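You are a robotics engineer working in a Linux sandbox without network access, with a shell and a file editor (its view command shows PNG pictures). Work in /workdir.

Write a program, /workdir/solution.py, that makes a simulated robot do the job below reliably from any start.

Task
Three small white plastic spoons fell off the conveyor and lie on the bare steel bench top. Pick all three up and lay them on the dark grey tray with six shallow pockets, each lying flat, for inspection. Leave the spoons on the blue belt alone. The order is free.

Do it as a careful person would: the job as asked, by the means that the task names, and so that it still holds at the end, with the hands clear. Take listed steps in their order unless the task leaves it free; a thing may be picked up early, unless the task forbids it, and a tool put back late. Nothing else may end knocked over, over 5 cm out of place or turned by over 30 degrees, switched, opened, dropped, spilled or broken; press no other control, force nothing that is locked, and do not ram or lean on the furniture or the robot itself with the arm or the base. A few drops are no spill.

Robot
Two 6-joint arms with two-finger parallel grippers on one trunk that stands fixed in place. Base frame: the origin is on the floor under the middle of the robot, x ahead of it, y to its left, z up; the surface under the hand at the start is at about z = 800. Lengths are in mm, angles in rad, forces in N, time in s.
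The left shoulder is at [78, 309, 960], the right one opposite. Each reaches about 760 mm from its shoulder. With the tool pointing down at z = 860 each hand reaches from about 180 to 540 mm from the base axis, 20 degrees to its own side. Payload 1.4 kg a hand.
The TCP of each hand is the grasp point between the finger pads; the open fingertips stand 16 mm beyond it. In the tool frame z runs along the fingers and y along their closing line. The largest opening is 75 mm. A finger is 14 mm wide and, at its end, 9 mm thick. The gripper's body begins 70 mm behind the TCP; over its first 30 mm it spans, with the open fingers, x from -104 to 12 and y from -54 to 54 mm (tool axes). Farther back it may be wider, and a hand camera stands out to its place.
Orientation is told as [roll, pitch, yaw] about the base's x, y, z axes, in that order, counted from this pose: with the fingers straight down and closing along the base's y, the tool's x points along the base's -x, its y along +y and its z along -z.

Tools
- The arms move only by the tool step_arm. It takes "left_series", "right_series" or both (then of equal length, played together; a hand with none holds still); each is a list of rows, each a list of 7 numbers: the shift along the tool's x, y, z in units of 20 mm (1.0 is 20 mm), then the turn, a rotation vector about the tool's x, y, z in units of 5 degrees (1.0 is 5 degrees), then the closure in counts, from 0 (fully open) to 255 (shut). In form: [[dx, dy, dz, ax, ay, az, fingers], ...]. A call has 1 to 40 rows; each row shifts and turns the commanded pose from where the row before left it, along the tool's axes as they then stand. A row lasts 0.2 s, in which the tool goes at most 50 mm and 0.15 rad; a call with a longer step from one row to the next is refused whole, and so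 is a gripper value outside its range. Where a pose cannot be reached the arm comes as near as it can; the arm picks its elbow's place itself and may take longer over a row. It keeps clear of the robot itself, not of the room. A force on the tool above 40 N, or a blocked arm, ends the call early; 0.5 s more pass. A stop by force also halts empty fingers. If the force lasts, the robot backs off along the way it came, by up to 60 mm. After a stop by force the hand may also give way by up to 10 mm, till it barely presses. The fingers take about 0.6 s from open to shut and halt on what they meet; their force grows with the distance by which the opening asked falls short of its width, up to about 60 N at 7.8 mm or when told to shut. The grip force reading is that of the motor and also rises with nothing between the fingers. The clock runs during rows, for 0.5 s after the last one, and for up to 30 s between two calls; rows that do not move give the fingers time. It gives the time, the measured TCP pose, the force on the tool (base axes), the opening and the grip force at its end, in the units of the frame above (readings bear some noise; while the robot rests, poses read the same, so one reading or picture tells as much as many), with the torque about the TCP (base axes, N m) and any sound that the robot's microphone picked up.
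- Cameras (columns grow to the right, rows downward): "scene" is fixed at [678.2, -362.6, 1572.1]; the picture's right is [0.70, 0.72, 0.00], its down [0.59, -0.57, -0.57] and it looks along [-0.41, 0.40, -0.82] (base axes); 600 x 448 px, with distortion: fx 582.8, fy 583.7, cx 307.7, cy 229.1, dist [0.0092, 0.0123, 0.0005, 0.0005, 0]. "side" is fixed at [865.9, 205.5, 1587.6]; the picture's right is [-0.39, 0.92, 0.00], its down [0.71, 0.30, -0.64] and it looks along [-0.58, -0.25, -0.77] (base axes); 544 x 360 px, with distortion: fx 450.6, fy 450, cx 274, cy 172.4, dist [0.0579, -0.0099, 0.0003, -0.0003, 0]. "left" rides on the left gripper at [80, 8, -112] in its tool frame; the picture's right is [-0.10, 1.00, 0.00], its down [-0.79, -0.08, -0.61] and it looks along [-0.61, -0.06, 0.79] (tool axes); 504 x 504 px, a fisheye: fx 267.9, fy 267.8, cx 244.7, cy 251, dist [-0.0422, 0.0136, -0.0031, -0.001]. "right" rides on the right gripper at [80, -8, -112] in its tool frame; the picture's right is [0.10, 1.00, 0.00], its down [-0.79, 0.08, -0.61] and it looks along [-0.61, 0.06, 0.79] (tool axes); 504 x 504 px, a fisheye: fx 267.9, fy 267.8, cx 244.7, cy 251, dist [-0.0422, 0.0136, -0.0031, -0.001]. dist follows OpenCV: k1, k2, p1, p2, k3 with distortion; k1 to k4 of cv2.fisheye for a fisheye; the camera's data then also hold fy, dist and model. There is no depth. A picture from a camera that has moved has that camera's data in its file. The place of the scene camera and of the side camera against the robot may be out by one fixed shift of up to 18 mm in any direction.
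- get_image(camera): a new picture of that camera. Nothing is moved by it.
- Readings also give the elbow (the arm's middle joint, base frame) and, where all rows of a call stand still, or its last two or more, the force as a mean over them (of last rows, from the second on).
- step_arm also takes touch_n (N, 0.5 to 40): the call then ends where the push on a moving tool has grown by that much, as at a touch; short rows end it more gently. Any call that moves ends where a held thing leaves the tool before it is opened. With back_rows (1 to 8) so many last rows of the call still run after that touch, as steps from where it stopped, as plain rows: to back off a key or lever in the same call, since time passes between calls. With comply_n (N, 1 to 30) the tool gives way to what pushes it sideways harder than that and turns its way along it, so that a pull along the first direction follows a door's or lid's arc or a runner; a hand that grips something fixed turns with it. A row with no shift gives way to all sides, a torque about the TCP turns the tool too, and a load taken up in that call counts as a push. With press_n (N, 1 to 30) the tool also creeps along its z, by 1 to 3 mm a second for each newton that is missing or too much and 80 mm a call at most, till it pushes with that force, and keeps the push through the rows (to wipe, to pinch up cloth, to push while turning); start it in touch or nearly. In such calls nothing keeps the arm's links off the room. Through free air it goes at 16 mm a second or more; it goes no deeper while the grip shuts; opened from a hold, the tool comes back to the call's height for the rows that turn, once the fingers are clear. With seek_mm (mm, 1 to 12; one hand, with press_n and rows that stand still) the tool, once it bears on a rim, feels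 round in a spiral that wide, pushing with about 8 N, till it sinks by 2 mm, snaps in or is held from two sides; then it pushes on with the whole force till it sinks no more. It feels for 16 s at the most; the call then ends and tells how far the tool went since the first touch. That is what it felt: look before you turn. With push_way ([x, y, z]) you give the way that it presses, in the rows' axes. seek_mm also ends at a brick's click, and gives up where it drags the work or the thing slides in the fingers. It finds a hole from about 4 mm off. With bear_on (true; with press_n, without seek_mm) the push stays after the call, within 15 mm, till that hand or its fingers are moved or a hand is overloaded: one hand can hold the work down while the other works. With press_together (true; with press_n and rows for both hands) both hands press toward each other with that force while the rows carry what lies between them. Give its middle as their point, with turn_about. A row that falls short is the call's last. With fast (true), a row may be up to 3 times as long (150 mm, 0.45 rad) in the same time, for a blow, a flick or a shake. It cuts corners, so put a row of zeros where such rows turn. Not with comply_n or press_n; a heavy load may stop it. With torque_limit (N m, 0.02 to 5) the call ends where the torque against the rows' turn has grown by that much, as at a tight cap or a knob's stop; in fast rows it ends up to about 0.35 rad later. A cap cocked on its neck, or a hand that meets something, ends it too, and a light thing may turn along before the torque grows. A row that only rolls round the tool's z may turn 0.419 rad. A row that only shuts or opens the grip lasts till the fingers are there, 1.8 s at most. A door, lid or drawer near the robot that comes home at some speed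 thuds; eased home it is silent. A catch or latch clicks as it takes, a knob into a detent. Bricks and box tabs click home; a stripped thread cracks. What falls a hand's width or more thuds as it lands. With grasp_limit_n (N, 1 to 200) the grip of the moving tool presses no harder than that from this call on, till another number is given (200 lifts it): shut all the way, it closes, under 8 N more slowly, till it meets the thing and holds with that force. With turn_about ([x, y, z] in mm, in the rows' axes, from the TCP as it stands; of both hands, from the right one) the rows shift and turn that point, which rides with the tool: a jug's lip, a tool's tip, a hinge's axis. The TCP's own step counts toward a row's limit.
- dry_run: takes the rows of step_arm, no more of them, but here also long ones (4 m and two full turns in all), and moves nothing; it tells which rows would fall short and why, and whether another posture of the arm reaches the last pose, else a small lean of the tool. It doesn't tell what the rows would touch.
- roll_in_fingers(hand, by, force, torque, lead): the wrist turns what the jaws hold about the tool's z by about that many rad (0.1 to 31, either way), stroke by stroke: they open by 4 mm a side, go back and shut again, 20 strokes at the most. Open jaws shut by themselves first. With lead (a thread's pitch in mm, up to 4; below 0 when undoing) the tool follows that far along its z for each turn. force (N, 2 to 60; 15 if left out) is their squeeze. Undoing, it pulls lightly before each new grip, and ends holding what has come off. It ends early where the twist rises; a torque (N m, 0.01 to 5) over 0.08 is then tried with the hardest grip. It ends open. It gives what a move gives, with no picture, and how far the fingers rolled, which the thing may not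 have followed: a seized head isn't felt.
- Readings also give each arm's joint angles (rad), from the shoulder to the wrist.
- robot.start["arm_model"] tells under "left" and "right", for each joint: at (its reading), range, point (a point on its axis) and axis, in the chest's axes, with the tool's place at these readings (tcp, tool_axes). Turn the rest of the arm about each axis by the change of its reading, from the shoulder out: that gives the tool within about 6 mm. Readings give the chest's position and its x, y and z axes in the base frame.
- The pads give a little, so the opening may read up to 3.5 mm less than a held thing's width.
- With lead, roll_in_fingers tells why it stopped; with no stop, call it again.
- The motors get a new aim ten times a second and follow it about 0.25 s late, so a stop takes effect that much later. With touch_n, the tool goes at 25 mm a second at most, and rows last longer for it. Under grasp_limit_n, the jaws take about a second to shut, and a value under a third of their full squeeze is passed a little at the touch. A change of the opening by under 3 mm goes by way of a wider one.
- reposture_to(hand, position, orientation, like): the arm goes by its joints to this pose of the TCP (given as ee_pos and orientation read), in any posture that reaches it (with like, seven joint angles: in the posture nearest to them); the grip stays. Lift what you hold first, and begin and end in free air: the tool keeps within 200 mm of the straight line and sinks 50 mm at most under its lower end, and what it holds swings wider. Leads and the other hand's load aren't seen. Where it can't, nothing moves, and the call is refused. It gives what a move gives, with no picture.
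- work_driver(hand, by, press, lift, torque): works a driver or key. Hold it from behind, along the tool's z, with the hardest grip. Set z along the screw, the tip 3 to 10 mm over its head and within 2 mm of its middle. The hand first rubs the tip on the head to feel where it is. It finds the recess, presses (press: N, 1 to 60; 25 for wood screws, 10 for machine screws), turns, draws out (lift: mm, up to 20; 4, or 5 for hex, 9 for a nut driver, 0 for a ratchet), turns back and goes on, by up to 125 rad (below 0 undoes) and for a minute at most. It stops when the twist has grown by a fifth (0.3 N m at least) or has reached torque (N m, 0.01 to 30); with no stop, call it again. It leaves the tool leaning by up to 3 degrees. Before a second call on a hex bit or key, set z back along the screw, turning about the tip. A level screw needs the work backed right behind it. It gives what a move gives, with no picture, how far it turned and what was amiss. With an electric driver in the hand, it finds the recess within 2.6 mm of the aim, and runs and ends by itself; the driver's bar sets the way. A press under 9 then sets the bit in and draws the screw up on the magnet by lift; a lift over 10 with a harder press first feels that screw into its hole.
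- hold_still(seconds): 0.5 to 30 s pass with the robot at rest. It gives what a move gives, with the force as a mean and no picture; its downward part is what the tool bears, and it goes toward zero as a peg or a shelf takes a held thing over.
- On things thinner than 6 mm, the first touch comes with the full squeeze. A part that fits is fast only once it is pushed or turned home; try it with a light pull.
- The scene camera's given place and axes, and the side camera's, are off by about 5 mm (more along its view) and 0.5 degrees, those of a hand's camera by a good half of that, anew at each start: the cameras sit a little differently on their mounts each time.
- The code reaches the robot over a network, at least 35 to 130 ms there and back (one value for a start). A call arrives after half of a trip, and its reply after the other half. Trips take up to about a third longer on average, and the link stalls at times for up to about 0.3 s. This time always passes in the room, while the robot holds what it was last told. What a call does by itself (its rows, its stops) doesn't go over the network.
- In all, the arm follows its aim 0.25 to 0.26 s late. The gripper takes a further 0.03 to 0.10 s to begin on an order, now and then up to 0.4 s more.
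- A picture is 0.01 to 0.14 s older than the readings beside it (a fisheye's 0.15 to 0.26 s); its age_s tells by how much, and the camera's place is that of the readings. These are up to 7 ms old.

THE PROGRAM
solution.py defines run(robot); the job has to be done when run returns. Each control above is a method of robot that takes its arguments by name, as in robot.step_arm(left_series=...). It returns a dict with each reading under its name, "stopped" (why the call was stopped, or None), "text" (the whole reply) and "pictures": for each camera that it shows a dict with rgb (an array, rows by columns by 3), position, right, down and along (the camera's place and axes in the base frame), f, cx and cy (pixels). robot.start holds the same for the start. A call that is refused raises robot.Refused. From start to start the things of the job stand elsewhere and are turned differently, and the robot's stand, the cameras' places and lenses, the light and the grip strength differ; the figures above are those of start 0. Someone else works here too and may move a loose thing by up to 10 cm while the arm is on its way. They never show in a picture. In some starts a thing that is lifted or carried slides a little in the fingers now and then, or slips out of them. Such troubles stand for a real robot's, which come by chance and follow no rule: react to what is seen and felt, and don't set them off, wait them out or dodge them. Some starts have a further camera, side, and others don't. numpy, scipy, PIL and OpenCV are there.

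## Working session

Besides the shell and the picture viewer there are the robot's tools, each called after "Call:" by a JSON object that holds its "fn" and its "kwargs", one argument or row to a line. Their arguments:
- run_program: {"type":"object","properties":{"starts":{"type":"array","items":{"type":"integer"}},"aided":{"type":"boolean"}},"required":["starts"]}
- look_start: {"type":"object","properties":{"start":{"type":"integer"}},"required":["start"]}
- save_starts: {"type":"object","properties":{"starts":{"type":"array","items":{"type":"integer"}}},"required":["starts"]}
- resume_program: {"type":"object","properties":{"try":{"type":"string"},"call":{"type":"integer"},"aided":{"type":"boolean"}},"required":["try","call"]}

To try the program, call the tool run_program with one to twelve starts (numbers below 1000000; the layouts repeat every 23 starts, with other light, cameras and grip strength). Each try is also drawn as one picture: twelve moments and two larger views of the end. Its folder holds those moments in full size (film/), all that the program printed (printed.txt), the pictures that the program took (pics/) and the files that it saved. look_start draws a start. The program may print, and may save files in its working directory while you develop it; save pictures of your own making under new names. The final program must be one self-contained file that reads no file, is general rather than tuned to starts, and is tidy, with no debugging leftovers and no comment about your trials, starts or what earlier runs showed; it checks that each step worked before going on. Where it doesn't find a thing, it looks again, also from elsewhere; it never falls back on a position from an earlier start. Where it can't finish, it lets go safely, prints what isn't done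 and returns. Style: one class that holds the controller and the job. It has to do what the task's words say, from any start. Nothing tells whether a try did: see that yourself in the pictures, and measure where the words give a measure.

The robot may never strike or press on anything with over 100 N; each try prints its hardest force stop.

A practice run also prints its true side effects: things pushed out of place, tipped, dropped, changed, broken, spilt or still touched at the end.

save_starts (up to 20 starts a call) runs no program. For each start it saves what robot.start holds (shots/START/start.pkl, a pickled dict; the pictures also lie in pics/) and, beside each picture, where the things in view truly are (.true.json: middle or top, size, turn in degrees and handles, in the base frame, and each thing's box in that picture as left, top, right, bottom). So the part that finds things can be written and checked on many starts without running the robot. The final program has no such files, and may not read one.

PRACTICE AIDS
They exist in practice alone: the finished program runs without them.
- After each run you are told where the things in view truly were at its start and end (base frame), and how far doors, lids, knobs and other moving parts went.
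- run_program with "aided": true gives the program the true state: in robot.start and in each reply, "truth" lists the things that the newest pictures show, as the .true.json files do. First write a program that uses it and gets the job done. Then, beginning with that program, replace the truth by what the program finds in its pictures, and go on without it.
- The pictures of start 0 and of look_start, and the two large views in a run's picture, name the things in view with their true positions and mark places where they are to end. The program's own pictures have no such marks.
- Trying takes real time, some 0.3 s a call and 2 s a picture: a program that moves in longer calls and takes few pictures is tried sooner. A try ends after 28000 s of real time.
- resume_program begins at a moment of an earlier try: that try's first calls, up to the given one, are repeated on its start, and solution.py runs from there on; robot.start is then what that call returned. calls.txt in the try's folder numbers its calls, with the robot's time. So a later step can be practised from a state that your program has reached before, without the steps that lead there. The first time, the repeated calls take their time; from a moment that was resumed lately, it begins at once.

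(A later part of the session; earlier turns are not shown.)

```bash
cd /workdir && ls && cat build.sh && wc -l src/*.py && cat src/a_head.py
```

```text
build.sh
close.pkl
dev.py
exp2.py
exp_base.py
fing.pkl
fits.pkl
geo.py
harness_drop.py
harness_slide.py
inv.pkl
kin.py
layouts.txt
lib0.py
mkset.py
mkset2.py
pics
r35.pkl
r38.pkl
rec.pkl
runs
seg.pkl
set11.pkl
set8.pkl
shots
show.py
solution.py
sq.py
src
src_v1
src_v2
start0
t1.py
t10.py
t11.py
t12.py
t13.py
t14.py
t15.py
t2.py
t20.py
t21.py
t22.py
t23.py
t24.py
t25.py
t26.py
t27.py
t28.py
t29.py
t3.py
t30.py
t31.py
t32.py
t33.py
t34.py
t35.py
t36.py
t37.py
t38.py
t39.py
t4.py
t5.py
t6.py
t7.py
t8.py
t9.py
tr.sh
tr2.sh
trayfit.py
trayhist.py
v
#!/bin/bash
cd /workdir
if [ "$1" = final ]; then cat src/[a-d]_*.py > solution.py; else cat src/[a-d]_*.py src/z_dev.py > solution.py; fi
python -c "import ast;ast.parse(open('solution.py').read())" && wc -l solution.py
  347 src/a_head.py
   91 src/b_tray.py
  106 src/c_spoon.py
  542 src/d_job.py
   60 src/z_dev.py
 1146 total
"""Pick the three fallen spoons off the bench and lay each in a pocket of the sample tray.

Lengths are in mm and angles in rad.  A pose is a 4 x 4 matrix.
"""
import itertools
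import math
from types import SimpleNamespace

import cv2
import numpy as np
from scipy.ndimage import map_coordinates, maximum_filter
from scipy.spatial.transform import Rotation

HANDS = ("left", "right")
SIDE = {"left": 1.0, "right": -1.0}
OTHER = {"left": "right", "right": "left"}
SPOONS = 3

BENCH_Z = 800.0
SEARCH_AREA = ((150.0, 660.0), (-460.0, 460.0))   # x and y range of the bench within reach
MIDDLE = (370.0, 440.0)    # x range that is well clear of both the bench's edge and the conveyor
CONVEYOR_X = 525.0         # the conveyor's end may stand this near,
CONVEYOR_GAP = 72.0        # but no nearer than this behind a thing on the bench;
CONVEYOR_Z = 955.0         # over this height the hand is clear of it

TRAY_SIZE = (152.2, 124.3)
TRAY_HEIGHT = 11.0
TRAY_Z = BENCH_Z + TRAY_HEIGHT
POCKET_SIZE = (64.5, 31.6)
POCKETS = np.array([(36.2 * i, 38.85 * j) for i in (-1, 1) for j in (-1, 0, 1)])
TRAY_SPREAD = np.array([30, 30, 15, 0.08, 0.08, 0.2])     # how far the tray may lie from a guess

BOWL = (21.0, 13.0)        # half length and half width of a spoon's bowl
STUB = 10.0                # how far the handle's stub stands out from the bowl
SPOON_OUTLINE = np.array([(21, 0, 0), (0, 13, 0), (0, -13, 0), (-31, 4, 0), (-31, -4, 0)], float)
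RIM_HEIGHT = 5.5           # height of the bowl's rim over what the spoon lies on

TIP = 16.0                 # the fingertips stand this far beyond the TCP
# A finger as the hand camera sees it, y counted from its pad: straight edges (from, to, outward) and hulls.
FINGER_EDGES = (
    ((-9.2, 0, 10), (-33, 1, -16), (0, -1, 0)), ((6.2, 3.4, 11), (6.2, 6.6, -7), (0, 1, 0)),
    ((6.4, 8.2, -14), (6.5, 18.1, -38), (0, 1, 0)), ((5.9, 1.7, 15.5), (5.9, 2.7, 15.5), (1, 0, 0)),
)
FINGER_HULLS = (
    ((8, -1, 17), (8, 4, 17), (-5, -1, 15), (10, 10, -17), (-22, -1, -20), (10, -1, -17)),
    ((10, 10, -17), (0, 32, -45), (10, 27, -68), (10, -1, -68), (-60, -1, -55), (-22, -1, -20)),
)
HAND_CORNERS = np.array([(x, side * y, z) for side in (-1, 1) for x, y, z in (
    (-9, 24, 16), (-33, 24, -16), (-60, 24, -55), (-104, 54, -70), (-104, 54, -100), (12, 54, -70), (100, 25, -112))])
TOOL_DOWN = np.diag([-1.0, 1.0, -1.0])
FINGER_HALF_WIDTH = 7.0
FULL_OPENING = 75.0
OPENING = 40.0             # leaves room round a spoon, and keeps the fingers off its neighbours
GRIP_FORCE = 12.0
GUARD_FORCE = 24.0         # ends a descent; the joints' friction alone can read nearly as much
SLIDE_FORCE = 2.0
BUMP_TORQUE = 0.8          # N m; more than the fingertips can cause, so the gripper's body has met something

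# How far each joint's aim must lead it before it moves; the shoulder (second) sticks the most.
FRICTION = np.array([0.003, 0.011, 0.006, 0.003, 0.004, 0.004])
SHOULDER, ELBOW, WRIST_ROLL = 1, 2, 5
POSE_WEIGHTS = np.array([1, 1, 1, 25, 25, 40])     # what a mm and a rad of pose error count
# How far the joints' true angles and the arm's true place may lie from the readings.
ARM_ERRORS = np.array([0.015, 0.02, 0.02, 0.05, 0.04, 0.05, 5, 5, 5])

# Heights of the fingertips over the surface that they work on.
LOOK_HEIGHT = 55.0
CARRY_HEIGHT = 35.0
AIM_HEIGHT = 15.0
RELEASE_HEIGHT = 6.0
RELEASE_TOLERANCE = (2.5, 1.3, 1.6)     # along the pocket, across it, and in height

PARK = (250.0, 330.0, 990.0)
SURVEY_POINTS = ((320, 260), (480, 220), (480, 50), (320, 60))    # y counts toward the hand's own side
SURVEY_TURNS = (0.0, 0.7, -0.7, 1.3)
LEANS = np.radians([0, 7, 14, 20, 25, 30])
# Ways to grip: the fingers' turn against the spoon, their opening, and what that way costs in a plan.
GRIPS = ((0.0, OPENING, 0.0), (0.35, OPENING, 2.0), (-0.35, OPENING, 2.0), (math.pi / 2, 66.0, 2.5))
RELAY_COST = 4.0
SPOON_SCORE = 0.30         # the least score at which a find may be a spoon
CLOSE_SCORE = 0.38         # the least that a spoon scores from close by
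SURE_SCORE = 0.42          # clutter stays under this
ROUNDS = 30
NUDGES = 6


# ---------------------------------------------------------------- geometry

def pose(rotation=np.eye(3), position=(0, 0, 0)):
    matrix = np.eye(4)
    matrix[:3, :3], matrix[:3, 3] = rotation, position
    return matrix


def turn(vector):
    return cv2.Rodrigues(np.asarray(vector, float))[0]


def turn_vector(rotation):
    return Rotation.from_matrix(rotation).as_rotvec()


def nudge(x):
    """The pose of a small motion: three shifts, then a rotation vector."""
    return pose(turn(x[3:6]), x[:3])


def flat_pose(x, y, z, yaw):
    return pose(turn((0, 0, yaw)), (x, y, z))


def apply(matrix, points):
    return np.asarray(points, float) @ matrix[:3, :3].T + matrix[:3, 3]


def inverse(matrix):
    return pose(matrix[:3, :3].T, -matrix[:3, :3].T @ matrix[:3, 3])


def heading(matrix):
    """Yaw of a pose, taken from its y axis, which stays level when a tool leans."""
    return math.atan2(-matrix[0, 1], matrix[1, 1])


def wrap(angle, period=2 * math.pi):
    return (angle + period / 2) % period - period / 2


def difference(a, b):
    """The shift and the rotation vector, in base axes, that take pose b to pose a."""
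    return np.r_[a[:3, 3] - b[:3, 3], turn_vector(a[:3, :3] @ b[:3, :3].T)]


def raised(matrix, height):
    return pose(position=(0, 0, height)) @ matrix


def gap(a, b):
    """Level distance between two poses."""
    return float(np.linalg.norm(a[:2, 3] - b[:2, 3]))


def arm_chain(start, hand):
    """The moving joints of an arm, in the base frame."""
    model = start["arm_model"][hand]
    chest = pose(np.array(start["chest axes"]).T, start["chest position"])
    axes = np.array(model["axis"], float) @ chest[:3, :3].T
    used = np.linalg.norm(axes, axis=1) > 0.5
    return SimpleNamespace(
        used=used, at=np.array(model["at"])[used], limits=np.array(model["range"])[used],
        points=apply(chest, model["point"])[used],
        axes=axes[used] / np.linalg.norm(axes[used], axis=1, keepdims=True),
        tool=chest @ pose(np.array(model["tool_axes"]).T, model["tcp"]))


def forward(chain, joints):
    """Tool pose and Jacobian at these joint angles."""
    link, points, axes = np.eye(4), [], []
    for point, axis, angle in zip(chain.points, chain.axes, joints - chain.at):
        points.append(apply(link, point))
        axes.append(link[:3, :3] @ axis)
        rotation = turn(axis * angle)
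        link = link @ pose(rotation, point - rotation @ point)
    tool = link @ chain.tool
    return tool, np.hstack([np.cross(axes, tool[:3, 3] - np.array(points)), axes]).T


def solve_arm(chain, tool):
    """Joint angles, elbow up, that bring the tool as near to a pose as they can, and the miss that is left."""
    def bearing(point):
        return math.atan2(point[1] - chain.points[0, 1], point[0] - chain.points[0, 0])

    swing = (bearing(tool[:3, 3]) - bearing(chain.points[3])) * chain.axes[0, 2]
    roll = wrap(heading(tool) - bearing(tool[:3, 3])) * chain.axes[WRIST_ROLL, 2]
    joints = np.array([chain.at[0] + swing, 0.7, 2.0, 0.7, math.pi / 2, np.clip(roll, -2, 2)])
    weights = np.array([1, 1, 1, 200, 200, 200])
    for _ in range(25):
        reached, slope = forward(chain, joints)
        miss, slope = difference(tool, reached) * weights, slope * weights[:, None]
        if np.linalg.norm(miss) < 0.1:
            break
        change = np.linalg.solve(slope.T @ slope + 30 * np.eye(6), slope.T @ miss)
        joints = np.clip(joints + change * min(1, 0.4 / abs(change).max()), *chain.limits.T)
    return joints, float(np.linalg.norm(miss))


def rows_between(first, last, pace):
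    """Rows without the closure that lead straight from one tool pose to another, pace mm at a time."""
    yaws = heading(first), heading(last)
    start, end = (turn((0, 0, -yaw)) @ matrix[:3, :3] for yaw, matrix in zip(yaws, (first, last)))
    tilt, shift = turn_vector(start.T @ end), last[:3, 3] - first[:3, 3]
    count = math.ceil(max(np.linalg.norm(shift) / pace, (abs(yaws[1] - yaws[0]) + np.linalg.norm(tilt)) / 0.13, 1))
    path = [pose(turn((0, 0, np.interp(s, (0, 1), yaws))) @ start @ turn(s * tilt), first[:3, 3] + s * shift)
            for s in np.linspace(0, 1, count + 1)]
    steps = [inverse(before) @ after for before, after in zip(path, path[1:])]
    return [np.r_[step[:3, 3] / 20, np.degrees(turn_vector(step[:3, :3])) / 5].tolist() for step in steps]


def tool_over(place, lean, height=0.0):
    """The tool whose pads straddle a bowl at this place, leaning along it, its tips height over the support."""
    lowest = TIP * math.cos(lean) + FINGER_HALF_WIDTH * math.sin(lean)
    back = (lowest - RIM_HEIGHT) * math.tan(lean) - 4 * math.sin(lean)
    return place @ pose(turn((0, -lean, 0)) @ TOOL_DOWN, (-back, 0, lowest - RIM_HEIGHT + height))


# ---------------------------------------------------------------- cameras

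def make_view(picture):
    axes = np.array([picture["right"], picture["down"], picture["along"]], float).T
    grey = cv2.cvtColor(np.ascontiguousarray(picture["rgb"]), cv2.COLOR_RGB2GRAY).astype(np.float32)
    view = SimpleNamespace(
        rgb=picture["rgb"], grey=grey, pose=pose(Rotation.from_matrix(axes).as_matrix(), picture["position"]),
        focal=np.array([picture["f"], picture.get("fy", picture["f"])], float),
        centre=np.array([picture["cx"], picture["cy"]], float),
        dist=np.array(picture.get("dist", np.zeros(5)), float),
        fisheye=picture.get("model") == "fisheye",
        clear=np.zeros(grey.shape, np.uint8))
    view.clear[3:-3, 3:-3] = 1
    if view.fisheye:
        rows, columns = np.indices(grey.shape)
        view.clear[np.hypot(columns - view.centre[0], rows - view.centre[1]) > view.focal[0]] = 0
    return view


def pixels(view, points, frame=None):
    """Where points appear; frame takes them to the camera's axes (default: base points)."""
    x, y, z = np.moveaxis(apply(inverse(view.pose) if frame is None else frame, points), -1, 0)
    k = view.dist
    if view.fisheye:
        radius = np.hypot(x, y) + 1e-9
        angle = np.arctan2(radius, z)
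        a2 = np.minimum(angle, 1.3) ** 2
        scale = angle * (1 + a2 * (k[0] + a2 * (k[1] + a2 * (k[2] + a2 * k[3])))) / radius
        u, v = x * scale, y * scale
    else:
        x, y = x / np.maximum(z, 1.0), y / np.maximum(z, 1.0)
        r2 = np.minimum(x * x + y * y, 1.0)
        scale = 1 + r2 * (k[0] + r2 * (k[1] + r2 * k[4]))
        u = x * scale + 2 * k[2] * x * y + k[3] * (r2 + 2 * x * x)
        v = y * scale + 2 * k[3] * x * y + k[2] * (r2 + 2 * y * y)
    return np.stack([u, v], -1) * view.focal + view.centre


def sample(image, uv, order=1):
    return map_coordinates(image, [uv[..., 1], uv[..., 0]], order=order)


def in_sight(view, points):
    return bool(sample(view.clear, pixels(view, points), 0).all())


def hide_gripper(view, tool_in_camera, opening):
    """Mark the part of a hand camera's picture that its own gripper covers."""
    hidden = np.zeros_like(view.clear)
    for side in (-1, 1):
        for hull in FINGER_HULLS:
            corners = (np.array(hull, float) + (0, opening / 2, 0)) * (1, side, 1)
            outline = cv2.convexHull(np.round(pixels(view, corners, tool_in_camera)).astype(np.int32))
            cv2.fillConvexPoly(hidden, outline, 1)
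    hidden[int(pixels(view, (10, 0, -58), tool_in_camera)[1]):] = 1
    view.clear[cv2.dilate(hidden, np.ones((9, 9), np.uint8)) > 0] = 0


def top_view(view, area, plane, step):
    """The picture laid flat on a plane: brightness, validity, and the x and y of its cells."""
    xs, ys = (np.arange(low, high, step) for low, high in area)
    x, y = np.meshgrid(xs, ys)
    uv = pixels(view, apply(plane, np.stack([x, y, np.zeros_like(x)], -1))).astype(np.float32)
    grey = cv2.remap(view.grey, uv, None, cv2.INTER_CUBIC, borderMode=cv2.BORDER_REPLICATE)
    clear = cv2.remap(view.clear, uv, None, cv2.INTER_NEAREST)
    return np.maximum(grey, 0), clear.astype(np.float32), xs, ys


def stencil_grid(radius, step, yaw):
    """Coordinates along and across yaw for the cells of a square stencil."""
    ticks = np.arange(-round(radius / step), round(radius / step) + 1) * step
    x, y = np.meshgrid(ticks, ticks)
    return x * math.cos(yaw) + y * math.sin(yaw), y * math.cos(yaw) - x * math.sin(yaw)


def correlate(image, stencil):
    return cv2.filter2D(image, -1, stencil.astype(np.float32), borderType=cv2.BORDER_CONSTANT)


def peaks(scores, yaws, xs, ys, z, spacing, least, most):
    """The poses at the best local maxima of a stack of score maps, one for each yaw."""
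    best = scores.max(0)
    cells = np.argwhere((best == maximum_filter(best, int(spacing / (xs[1] - xs[0])))) & (best > least))
    cells = sorted(map(tuple, cells), key=lambda cell: -best[cell])[:most]
    return [flat_pose(xs[j], ys[i], z, yaws[scores[:, i, j].argmax()]) for i, j in cells]


def edge_marks(start, end, outward, spacing):
    """Marks along a straight edge of a model; each is a point, the edge's direction and its outward normal."""
    length = math.dist(start, end)
    points = np.linspace(start, end, int(length / spacing) + 1)
    return np.array([(point, np.subtract(end, start) / length, outward) for point in points])


def find_edges(view, image, frame, marks, signs, reach):
    """Search across edge marks for the steepest rise (sign 1) or fall (-1) along their normals."""
    points, tangents, normals = marks.transpose(1, 0, 2)
    uv = pixels(view, points, frame)
    along = pixels(view, points + tangents, frame) - uv
    along /= np.linalg.norm(along, axis=1, keepdims=True) + 1e-9
    across = along[:, ::-1] * (1, -1)
    across *= np.sign(np.sum((pixels(view, points + normals, frame) - uv) * across, 1, keepdims=True))
    offsets = np.arange(-reach - 1, reach + 1.01, 0.5)
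    line = uv[:, None] + offsets[:, None] * across[:, None]
    profile = np.mean([sample(image, line + shift * along[:, None]) for shift in (-1, 0, 1)], 0)
    slope = (profile[:, 4:] - profile[:, :-4]) * np.reshape(signs, (-1, 1))
    index = np.clip(slope.argmax(1), 1, slope.shape[1] - 2)
    before, peak, after = (slope[np.arange(len(index)), index + i] for i in (-1, 0, 1))
    fine = 0.25 * (before - after) / np.minimum(before - 2 * peak + after, -1e-6)
    offset = offsets[2:-2][index] + np.clip(fine, -0.5, 0.5)
    return SimpleNamespace(
        points=points, uv=uv + offset[:, None] * across, across=across, profile=profile,
        strength=np.where((peak >= before) & (peak >= after), peak, 0.0),
        seen=sample(view.clear, line, 0).all(1))


def fit_edges(view, frame, edges, use, prior_frame, spread, tolerance):
    """Move a model, tied to prior_frame by spread, onto found edges; gives its frame and the misses."""
    def misses(x):
        uv = pixels(view, edges.points[use], prior_frame @ nudge(x * spread))
        return np.sum((uv - edges.uv[use]) * edges.across[use], 1)

    moved = inverse(prior_frame) @ frame
    x = np.r_[moved[:3, 3], turn_vector(moved[:3, :3])] / spread
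    for _ in range(5):
        miss = misses(x)
        slope = np.stack([(misses(x + 1e-3 * e) - miss) / 1e-3 for e in np.eye(6)], 1)
        weighted = slope.T / (1 + (miss / tolerance) ** 2) / tolerance ** 2 / 4
        x = x - np.linalg.solve(weighted @ slope + np.eye(6), weighted @ miss + x)
    return prior_frame @ nudge(x * spread), misses(x)


def fit_fingers(view, tool_in_camera, opening):
    """The tool's pose in the camera's axes, fitted to the fingers' outline; None if that is unclear."""
    marks = np.vstack([edge_marks(*edge, 3) for edge in FINGER_EDGES])
    marks[:, 0, 1] += opening / 2
    marks, frame = np.vstack([marks, marks * (1, -1, 1)]), tool_in_camera
    spread = np.array([4, 4, 4, 0.004, 0.004, 0.004])
    for reach in (12, 6, 3, 2):
        edges = find_edges(view, view.grey / view.grey.mean(), frame, marks, 1, reach)
        frame, misses = fit_edges(view, frame, edges, edges.strength > 0.12, tool_in_camera, spread, reach / 5)
    return frame if np.sum(abs(misses) < 0.6) > 0.7 * len(marks) else None
```

```bash
cd /workdir && cat src/b_tray.py src/c_spoon.py
```

```text
# ---------------------------------------------------------------- the tray

def rectangle_marks(centre, size):
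    """Edge marks on the sides of a level rectangle, clear of its corners."""
    marks = []
    for axis, side in itertools.product((0, 1), (-1, 1)):
        outward, half_side = np.eye(3)[axis] * side, np.eye(3)[1 - axis] * (size[1 - axis] / 2 - 4)
        middle = np.r_[centre, 0] + outward * size[axis] / 2
        marks.append(edge_marks(middle - half_side, middle + half_side, outward, 5))
    return np.vstack(marks)


def tray_candidates(view, area):
    """Dark grey patches of the tray's size in brighter surroundings."""
    step, half = 4.0, np.array(TRAY_SIZE) / 2
    grey, clear, xs, ys = top_view(view, area, flat_pose(0, 0, TRAY_Z - 3, 0), step)
    if clear.sum() < 200:
        return []
    share = grey / (np.percentile(grey[clear > 0], 75) + 1)
    bright = np.interp(share, (0.6, 0.75), (0, 1)).astype(np.float32) * clear
    dark = np.interp(share, (0.1, 0.22, 0.6, 0.75), (0, 1, 1, 0)).astype(np.float32) * clear
    yaws, scores = np.arange(0, math.pi, math.pi / 36), []
    for yaw in yaws:
        u, v = stencil_grid(124, step, yaw)
        outside = np.maximum(abs(u) - half[0], abs(v) - half[1])
        score = 1.0
        for image, stencil in ((dark, outside < 0), (bright, (outside > 0) & (outside < 20))):
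            score = score * correlate(image, stencil) / np.maximum(correlate(clear, stencil), 0.6 * stencil.sum())
        scores.append(score)
    return peaks(np.array(scores), yaws, xs, ys, TRAY_Z, 70, 0.25, 5)


def fit_outline(view, prior, dark, bright):
    """A rough pose of the tray in the camera's axes, from its dark outline alone."""
    image = np.clip((view.grey - dark) / (bright - dark), 0.3, 0.65)
    frame, scale = prior, view.focal[0] / np.linalg.norm(prior[:3, 3])
    for reach in (16, 10, 6, 4):
        marks = rectangle_marks((0, 0), TRAY_SIZE)
        facing = np.sum((inverse(frame)[:3, 3] - marks[:, 0]) * marks[:, 2], 1) > 0
        marks[facing, 0, 2] = -TRAY_HEIGHT
        edges = find_edges(view, image, frame, marks, 1, max(3, round(reach * scale)))
        use = edges.seen & (edges.strength > 0.1)
        frame, _ = fit_edges(view, frame, edges, use, prior, TRAY_SPREAD, max(0.7, reach * scale / 5))
    return frame


def fit_ribs(view, frame, prior, dark, bright):
    """Refine a rough pose on the edges of the tray's top; quality is the share of those in view that fit."""
    rim = rectangle_marks((0, 0), TRAY_SIZE)
    marks = np.vstack([rim] + [rectangle_marks(centre, POCKET_SIZE) for centre in POCKETS])
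    on_rim = np.arange(len(marks)) < len(rim)
    level, pale = np.log(view.grey + 15), math.log(0.6 * dark + 0.4 * bright + 15)
    scale = view.focal[0] / np.linalg.norm(frame[:3, 3])
    for reach in (3.5, 2.5, 1.5, 1.2):
        eye = inverse(frame)[:3, 3] - marks[:, 0]
        facing = np.sum(eye * marks[:, 2], 1) / eye[:, 2] * on_rim    # a wall that shows is darker than the top
        edges = find_edges(view, level, frame, marks, np.where(facing > 0, -1, 1), max(2, round(reach * scale)))
        seen = edges.seen & ((facing <= 0) | (facing > 0.4)) & (on_rim | (edges.profile.max(1) < pale))
        use = seen & (edges.strength > 0.05)
        frame, misses = fit_edges(view, frame, edges, use, prior, TRAY_SPREAD, max(0.4, reach * scale / 4))
    fitting = int(np.sum(abs(misses) < 0.9))
    return SimpleNamespace(frame=frame, edges=fitting, quality=fitting / max(seen.sum(), 1), dark=dark, bright=bright)


def fit_tray(view, guess):
    """The tray's pose in the camera's axes, found from a guess; None if it does not fit."""
    prior = inverse(view.pose) @ guess
    rim, _, outward = rectangle_marks((0, 0), TRAY_SIZE).transpose(1, 0, 2)
    shades = []
    for points, rank in ((np.vstack([rim * size for size in (0.3, 0.5, 0.7, 0.9)]), 45), (rim + 18 * outward, 60)):
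        uv = pixels(view, points, prior)
        values = sample(view.grey, uv)[sample(view.clear, uv, 0) > 0]
        if len(values) < 25:
            return None
        shades.append(np.percentile(values, rank))
    if shades[1] < 1.2 * shades[0]:
        return None
    fits = [fit_ribs(view, frame, prior, *shades) for frame in (prior, fit_outline(view, prior, *shades))]
    fit = max(fits, key=lambda fit: fit.edges * fit.quality)
    return fit if fit.edges >= 60 and fit.quality >= 0.7 else None


def find_tray(view, area):
    for guess in tray_candidates(view, area):
        for variant in ((0, 0, 0, 0), (0, 0, 0, math.pi / 2), (0, 16, 0, math.pi / 2), (0, -16, 0, math.pi / 2)):
            fit = fit_tray(view, guess @ flat_pose(*variant))
            if fit:
                return fit
    return None


# ---------------------------------------------------------------- spoons
# A spoon's pose has its origin over the middle of the bowl, level with its top, and its x axis away from the stub.
# A flipped spoon lies on its rim and shows the keel that runs along its underside.

def spoon_pattern(flipped):
    """Points of a spoon that look brighter (weight > 0) or darker than what is round them.

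    The weights have a column for each of eight stretches of the rim, and a last one for the ribbed stub or the keel.
    """
    angle = np.linspace(0.45 - math.pi, math.pi - 0.45, 56)
    rim = np.c_[BOWL[0] * np.cos(angle), BOWL[1] * np.sin(angle) * (0.99 - 0.04 * np.cos(angle)), 0 * angle]
    outward = rim / (BOWL[0] ** 2, BOWL[1] ** 2, 1)
    outward /= np.linalg.norm(outward, axis=1, keepdims=True)
    if flipped:
        rim += 0.5 * outward - (0, 0, 5)
        lines = [((x0, side * (y0 + off)), (x1, side * (y1 + off)), weight)
                 for x0, y0, x1, y1 in ((-29.5, 3.5, -18, 4.4), (-15, 4.4, -5, 3.8), (-3, 3.7, 7, 3.1))
                 for off, weight in ((-0.9, 1.1), (0.9, -1.1)) for side in (-1, 1)]
        lines += [((x, -2.4), (x, 2.4), weight) for x, weight in ((-31.7, -1), (-29.9, 1))]
    else:
        lines = [((-21, 5.8 * side), (-29, 4.3 * side), 1) for side in (-1, 1)]
        lines += [((x, -2.8), (x, 2.8), weight)
                  for x, weight in ((-20.0, 1), (-22.1, -2.5), (-24.3, 1.5), (-26.6, -2.5), (-29.3, 1.5))]
    stretches, last = np.repeat(np.eye(9)[:8], 7, axis=0), np.tile(np.eye(9)[8], (5, 1))
    parts = [(rim - 0.8 * outward, stretches), (rim + 1.3 * outward, -stretches)]
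    parts += [(np.linspace((*start, 0), (*end, 0), 5), weight * last) for start, end, weight in lines]
    points, weights = (np.vstack(column) for column in zip(*parts))
    return points, weights / abs(weights).sum()


def fine_detail(grey, step, faint=0.015):
    """Thin bright and dark marks of a flat view, scaled to -1 .. 1 once their contrast is more than faint."""
    level = np.log(grey + 15)
    band = cv2.GaussianBlur(level, (0, 0), 0.3 / step) - cv2.GaussianBlur(level, (0, 0), 1.3 / step)
    return band / (abs(band) + faint)


def match_spoon(view, guess, flipped, reach=2.0, swing=0.15):
    """The spoon that fits best near a guessed pose and in its plane."""
    step, half = 0.4, reach + 42
    detail = fine_detail(top_view(view, [(-half, half)] * 2, guess, step)[0], step, 0.004 if flipped else 0.015)
    points, weights = spoon_pattern(flipped)
    eye = (inverse(guess) @ view.pose)[:3, 3]
    parallax = points[:, 2:] * eye[:2] / eye[2]
    best = np.zeros(3)
    for span, count in (((reach, reach, swing), 2 * round(reach) + 1), ((0.8, 0.8, 0.06), 7), ((0.2, 0.2, 0.02), 5)):
        xs, ys, yaws = (middle + np.linspace(-size, size, count) for middle, size in zip(best, span))
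        shifts = np.stack(np.meshgrid(xs, ys), -1).reshape(-1, 1, 2)
        places = np.array([apply(flat_pose(half, half, 0, yaw), points)[:, :2] - parallax + shifts for yaw in yaws])
        parts = sample(detail, places / step) @ weights
        rim = parts[..., :-1]      # where the steel glares, it is brighter than the bowl
        scores = np.maximum(rim, -0.7 * rim).sum(-1) + parts[..., -1]
        if flipped:                # both sides have a rim, so the keel has to show
            scores = np.minimum(scores, 2.8 * parts[..., -1])
        k, i = np.unravel_index(scores.argmax(), scores.shape)
        best = np.r_[shifts[i, 0], yaws[k]]
    return SimpleNamespace(score=float(scores.max()), pose=guess @ flat_pose(*best[:2], 0, best[2]), flipped=flipped)


def is_white(view, place):
    """Whether a bowl has no colour but the cast that the steel has in this picture."""
    steel = np.median(view.rgb[(view.clear > 0) & (view.grey > np.median(view.grey))], axis=0)
    bowl = cv2.getRectSubPix(np.ascontiguousarray(view.rgb), (5, 5), pixels(view, place[:3, 3]).tolist())
    share = (bowl.mean((0, 1)) + 1) / (steel + 1)
    return share.max() < 1.25 * share.min()


def top_stencil(flipped, radius, step, yaw):
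    """The part of a spoon's pattern that is level with its top, drawn at this yaw."""
    points, weights = spoon_pattern(flipped)
    points, weights = points[points[:, 2] == 0], weights[points[:, 2] == 0].sum(1)
    middle = round(radius / step)
    cells = np.round(apply(flat_pose(0, 0, 0, yaw), points) / step).astype(int) + middle
    stencil = np.zeros((2 * middle + 1,) * 2)
    np.add.at(stencil, (cells[:, 1], cells[:, 0]), weights / abs(weights).sum())
    return stencil


def find_spoons(view, area, z):
    """Pale things with a spoon's pattern whose top lies at height z, best first."""
    step, radius = 0.9, 33
    area = [(low - radius, high + radius) for low, high in area]
    grey, clear, xs, ys = top_view(view, area, flat_pose(0, 0, z, 0), step)
    detail = fine_detail(grey, step) * clear
    steel = np.percentile(view.grey[view.clear > 0], 70)
    pale = np.clip(5 * grey / steel - 2.3, 0, 1) * clear
    flaws = cv2.blur(1 - pale + 0.5 * abs(detail), (round(15 / step),) * 2)
    yaws, found = np.arange(-math.pi, math.pi, math.pi / 27), []
    for flipped in (False, True):
        scores = np.array([correlate(detail, top_stencil(flipped, radius, step, yaw)) for yaw in yaws])
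        for place in peaks(scores - (0.6 if flipped else 0.4) * flaws, yaws, xs, ys, z, 40, 0.1, 7):
            if flipped:            # a keel looks the same from both ends
                found += [match_spoon(view, place @ end, True, 3) for end in (np.eye(4), flat_pose(-23, 0, 0, math.pi))]
            else:
                found.append(match_spoon(view, place, False))
    for spoon in found:
        spoon.score -= 0.5 * max(sample(flaws, (spoon.pose[None, :2, 3] - (xs[0], ys[0])) / step)[0] - 0.2, 0)
    spoons = []
    for spoon in sorted(found, key=lambda spoon: -spoon.score):
        apart = all(gap(spoon.pose @ part, better.pose @ part) > 12
                    for better in spoons for part in (np.eye(4), flat_pose(-BOWL[0] - STUB / 2, 0, 0, 0)))
        if apart and spoon.score > SPOON_SCORE and is_white(view, spoon.pose):
            spoons.append(spoon)
    return spoons
```

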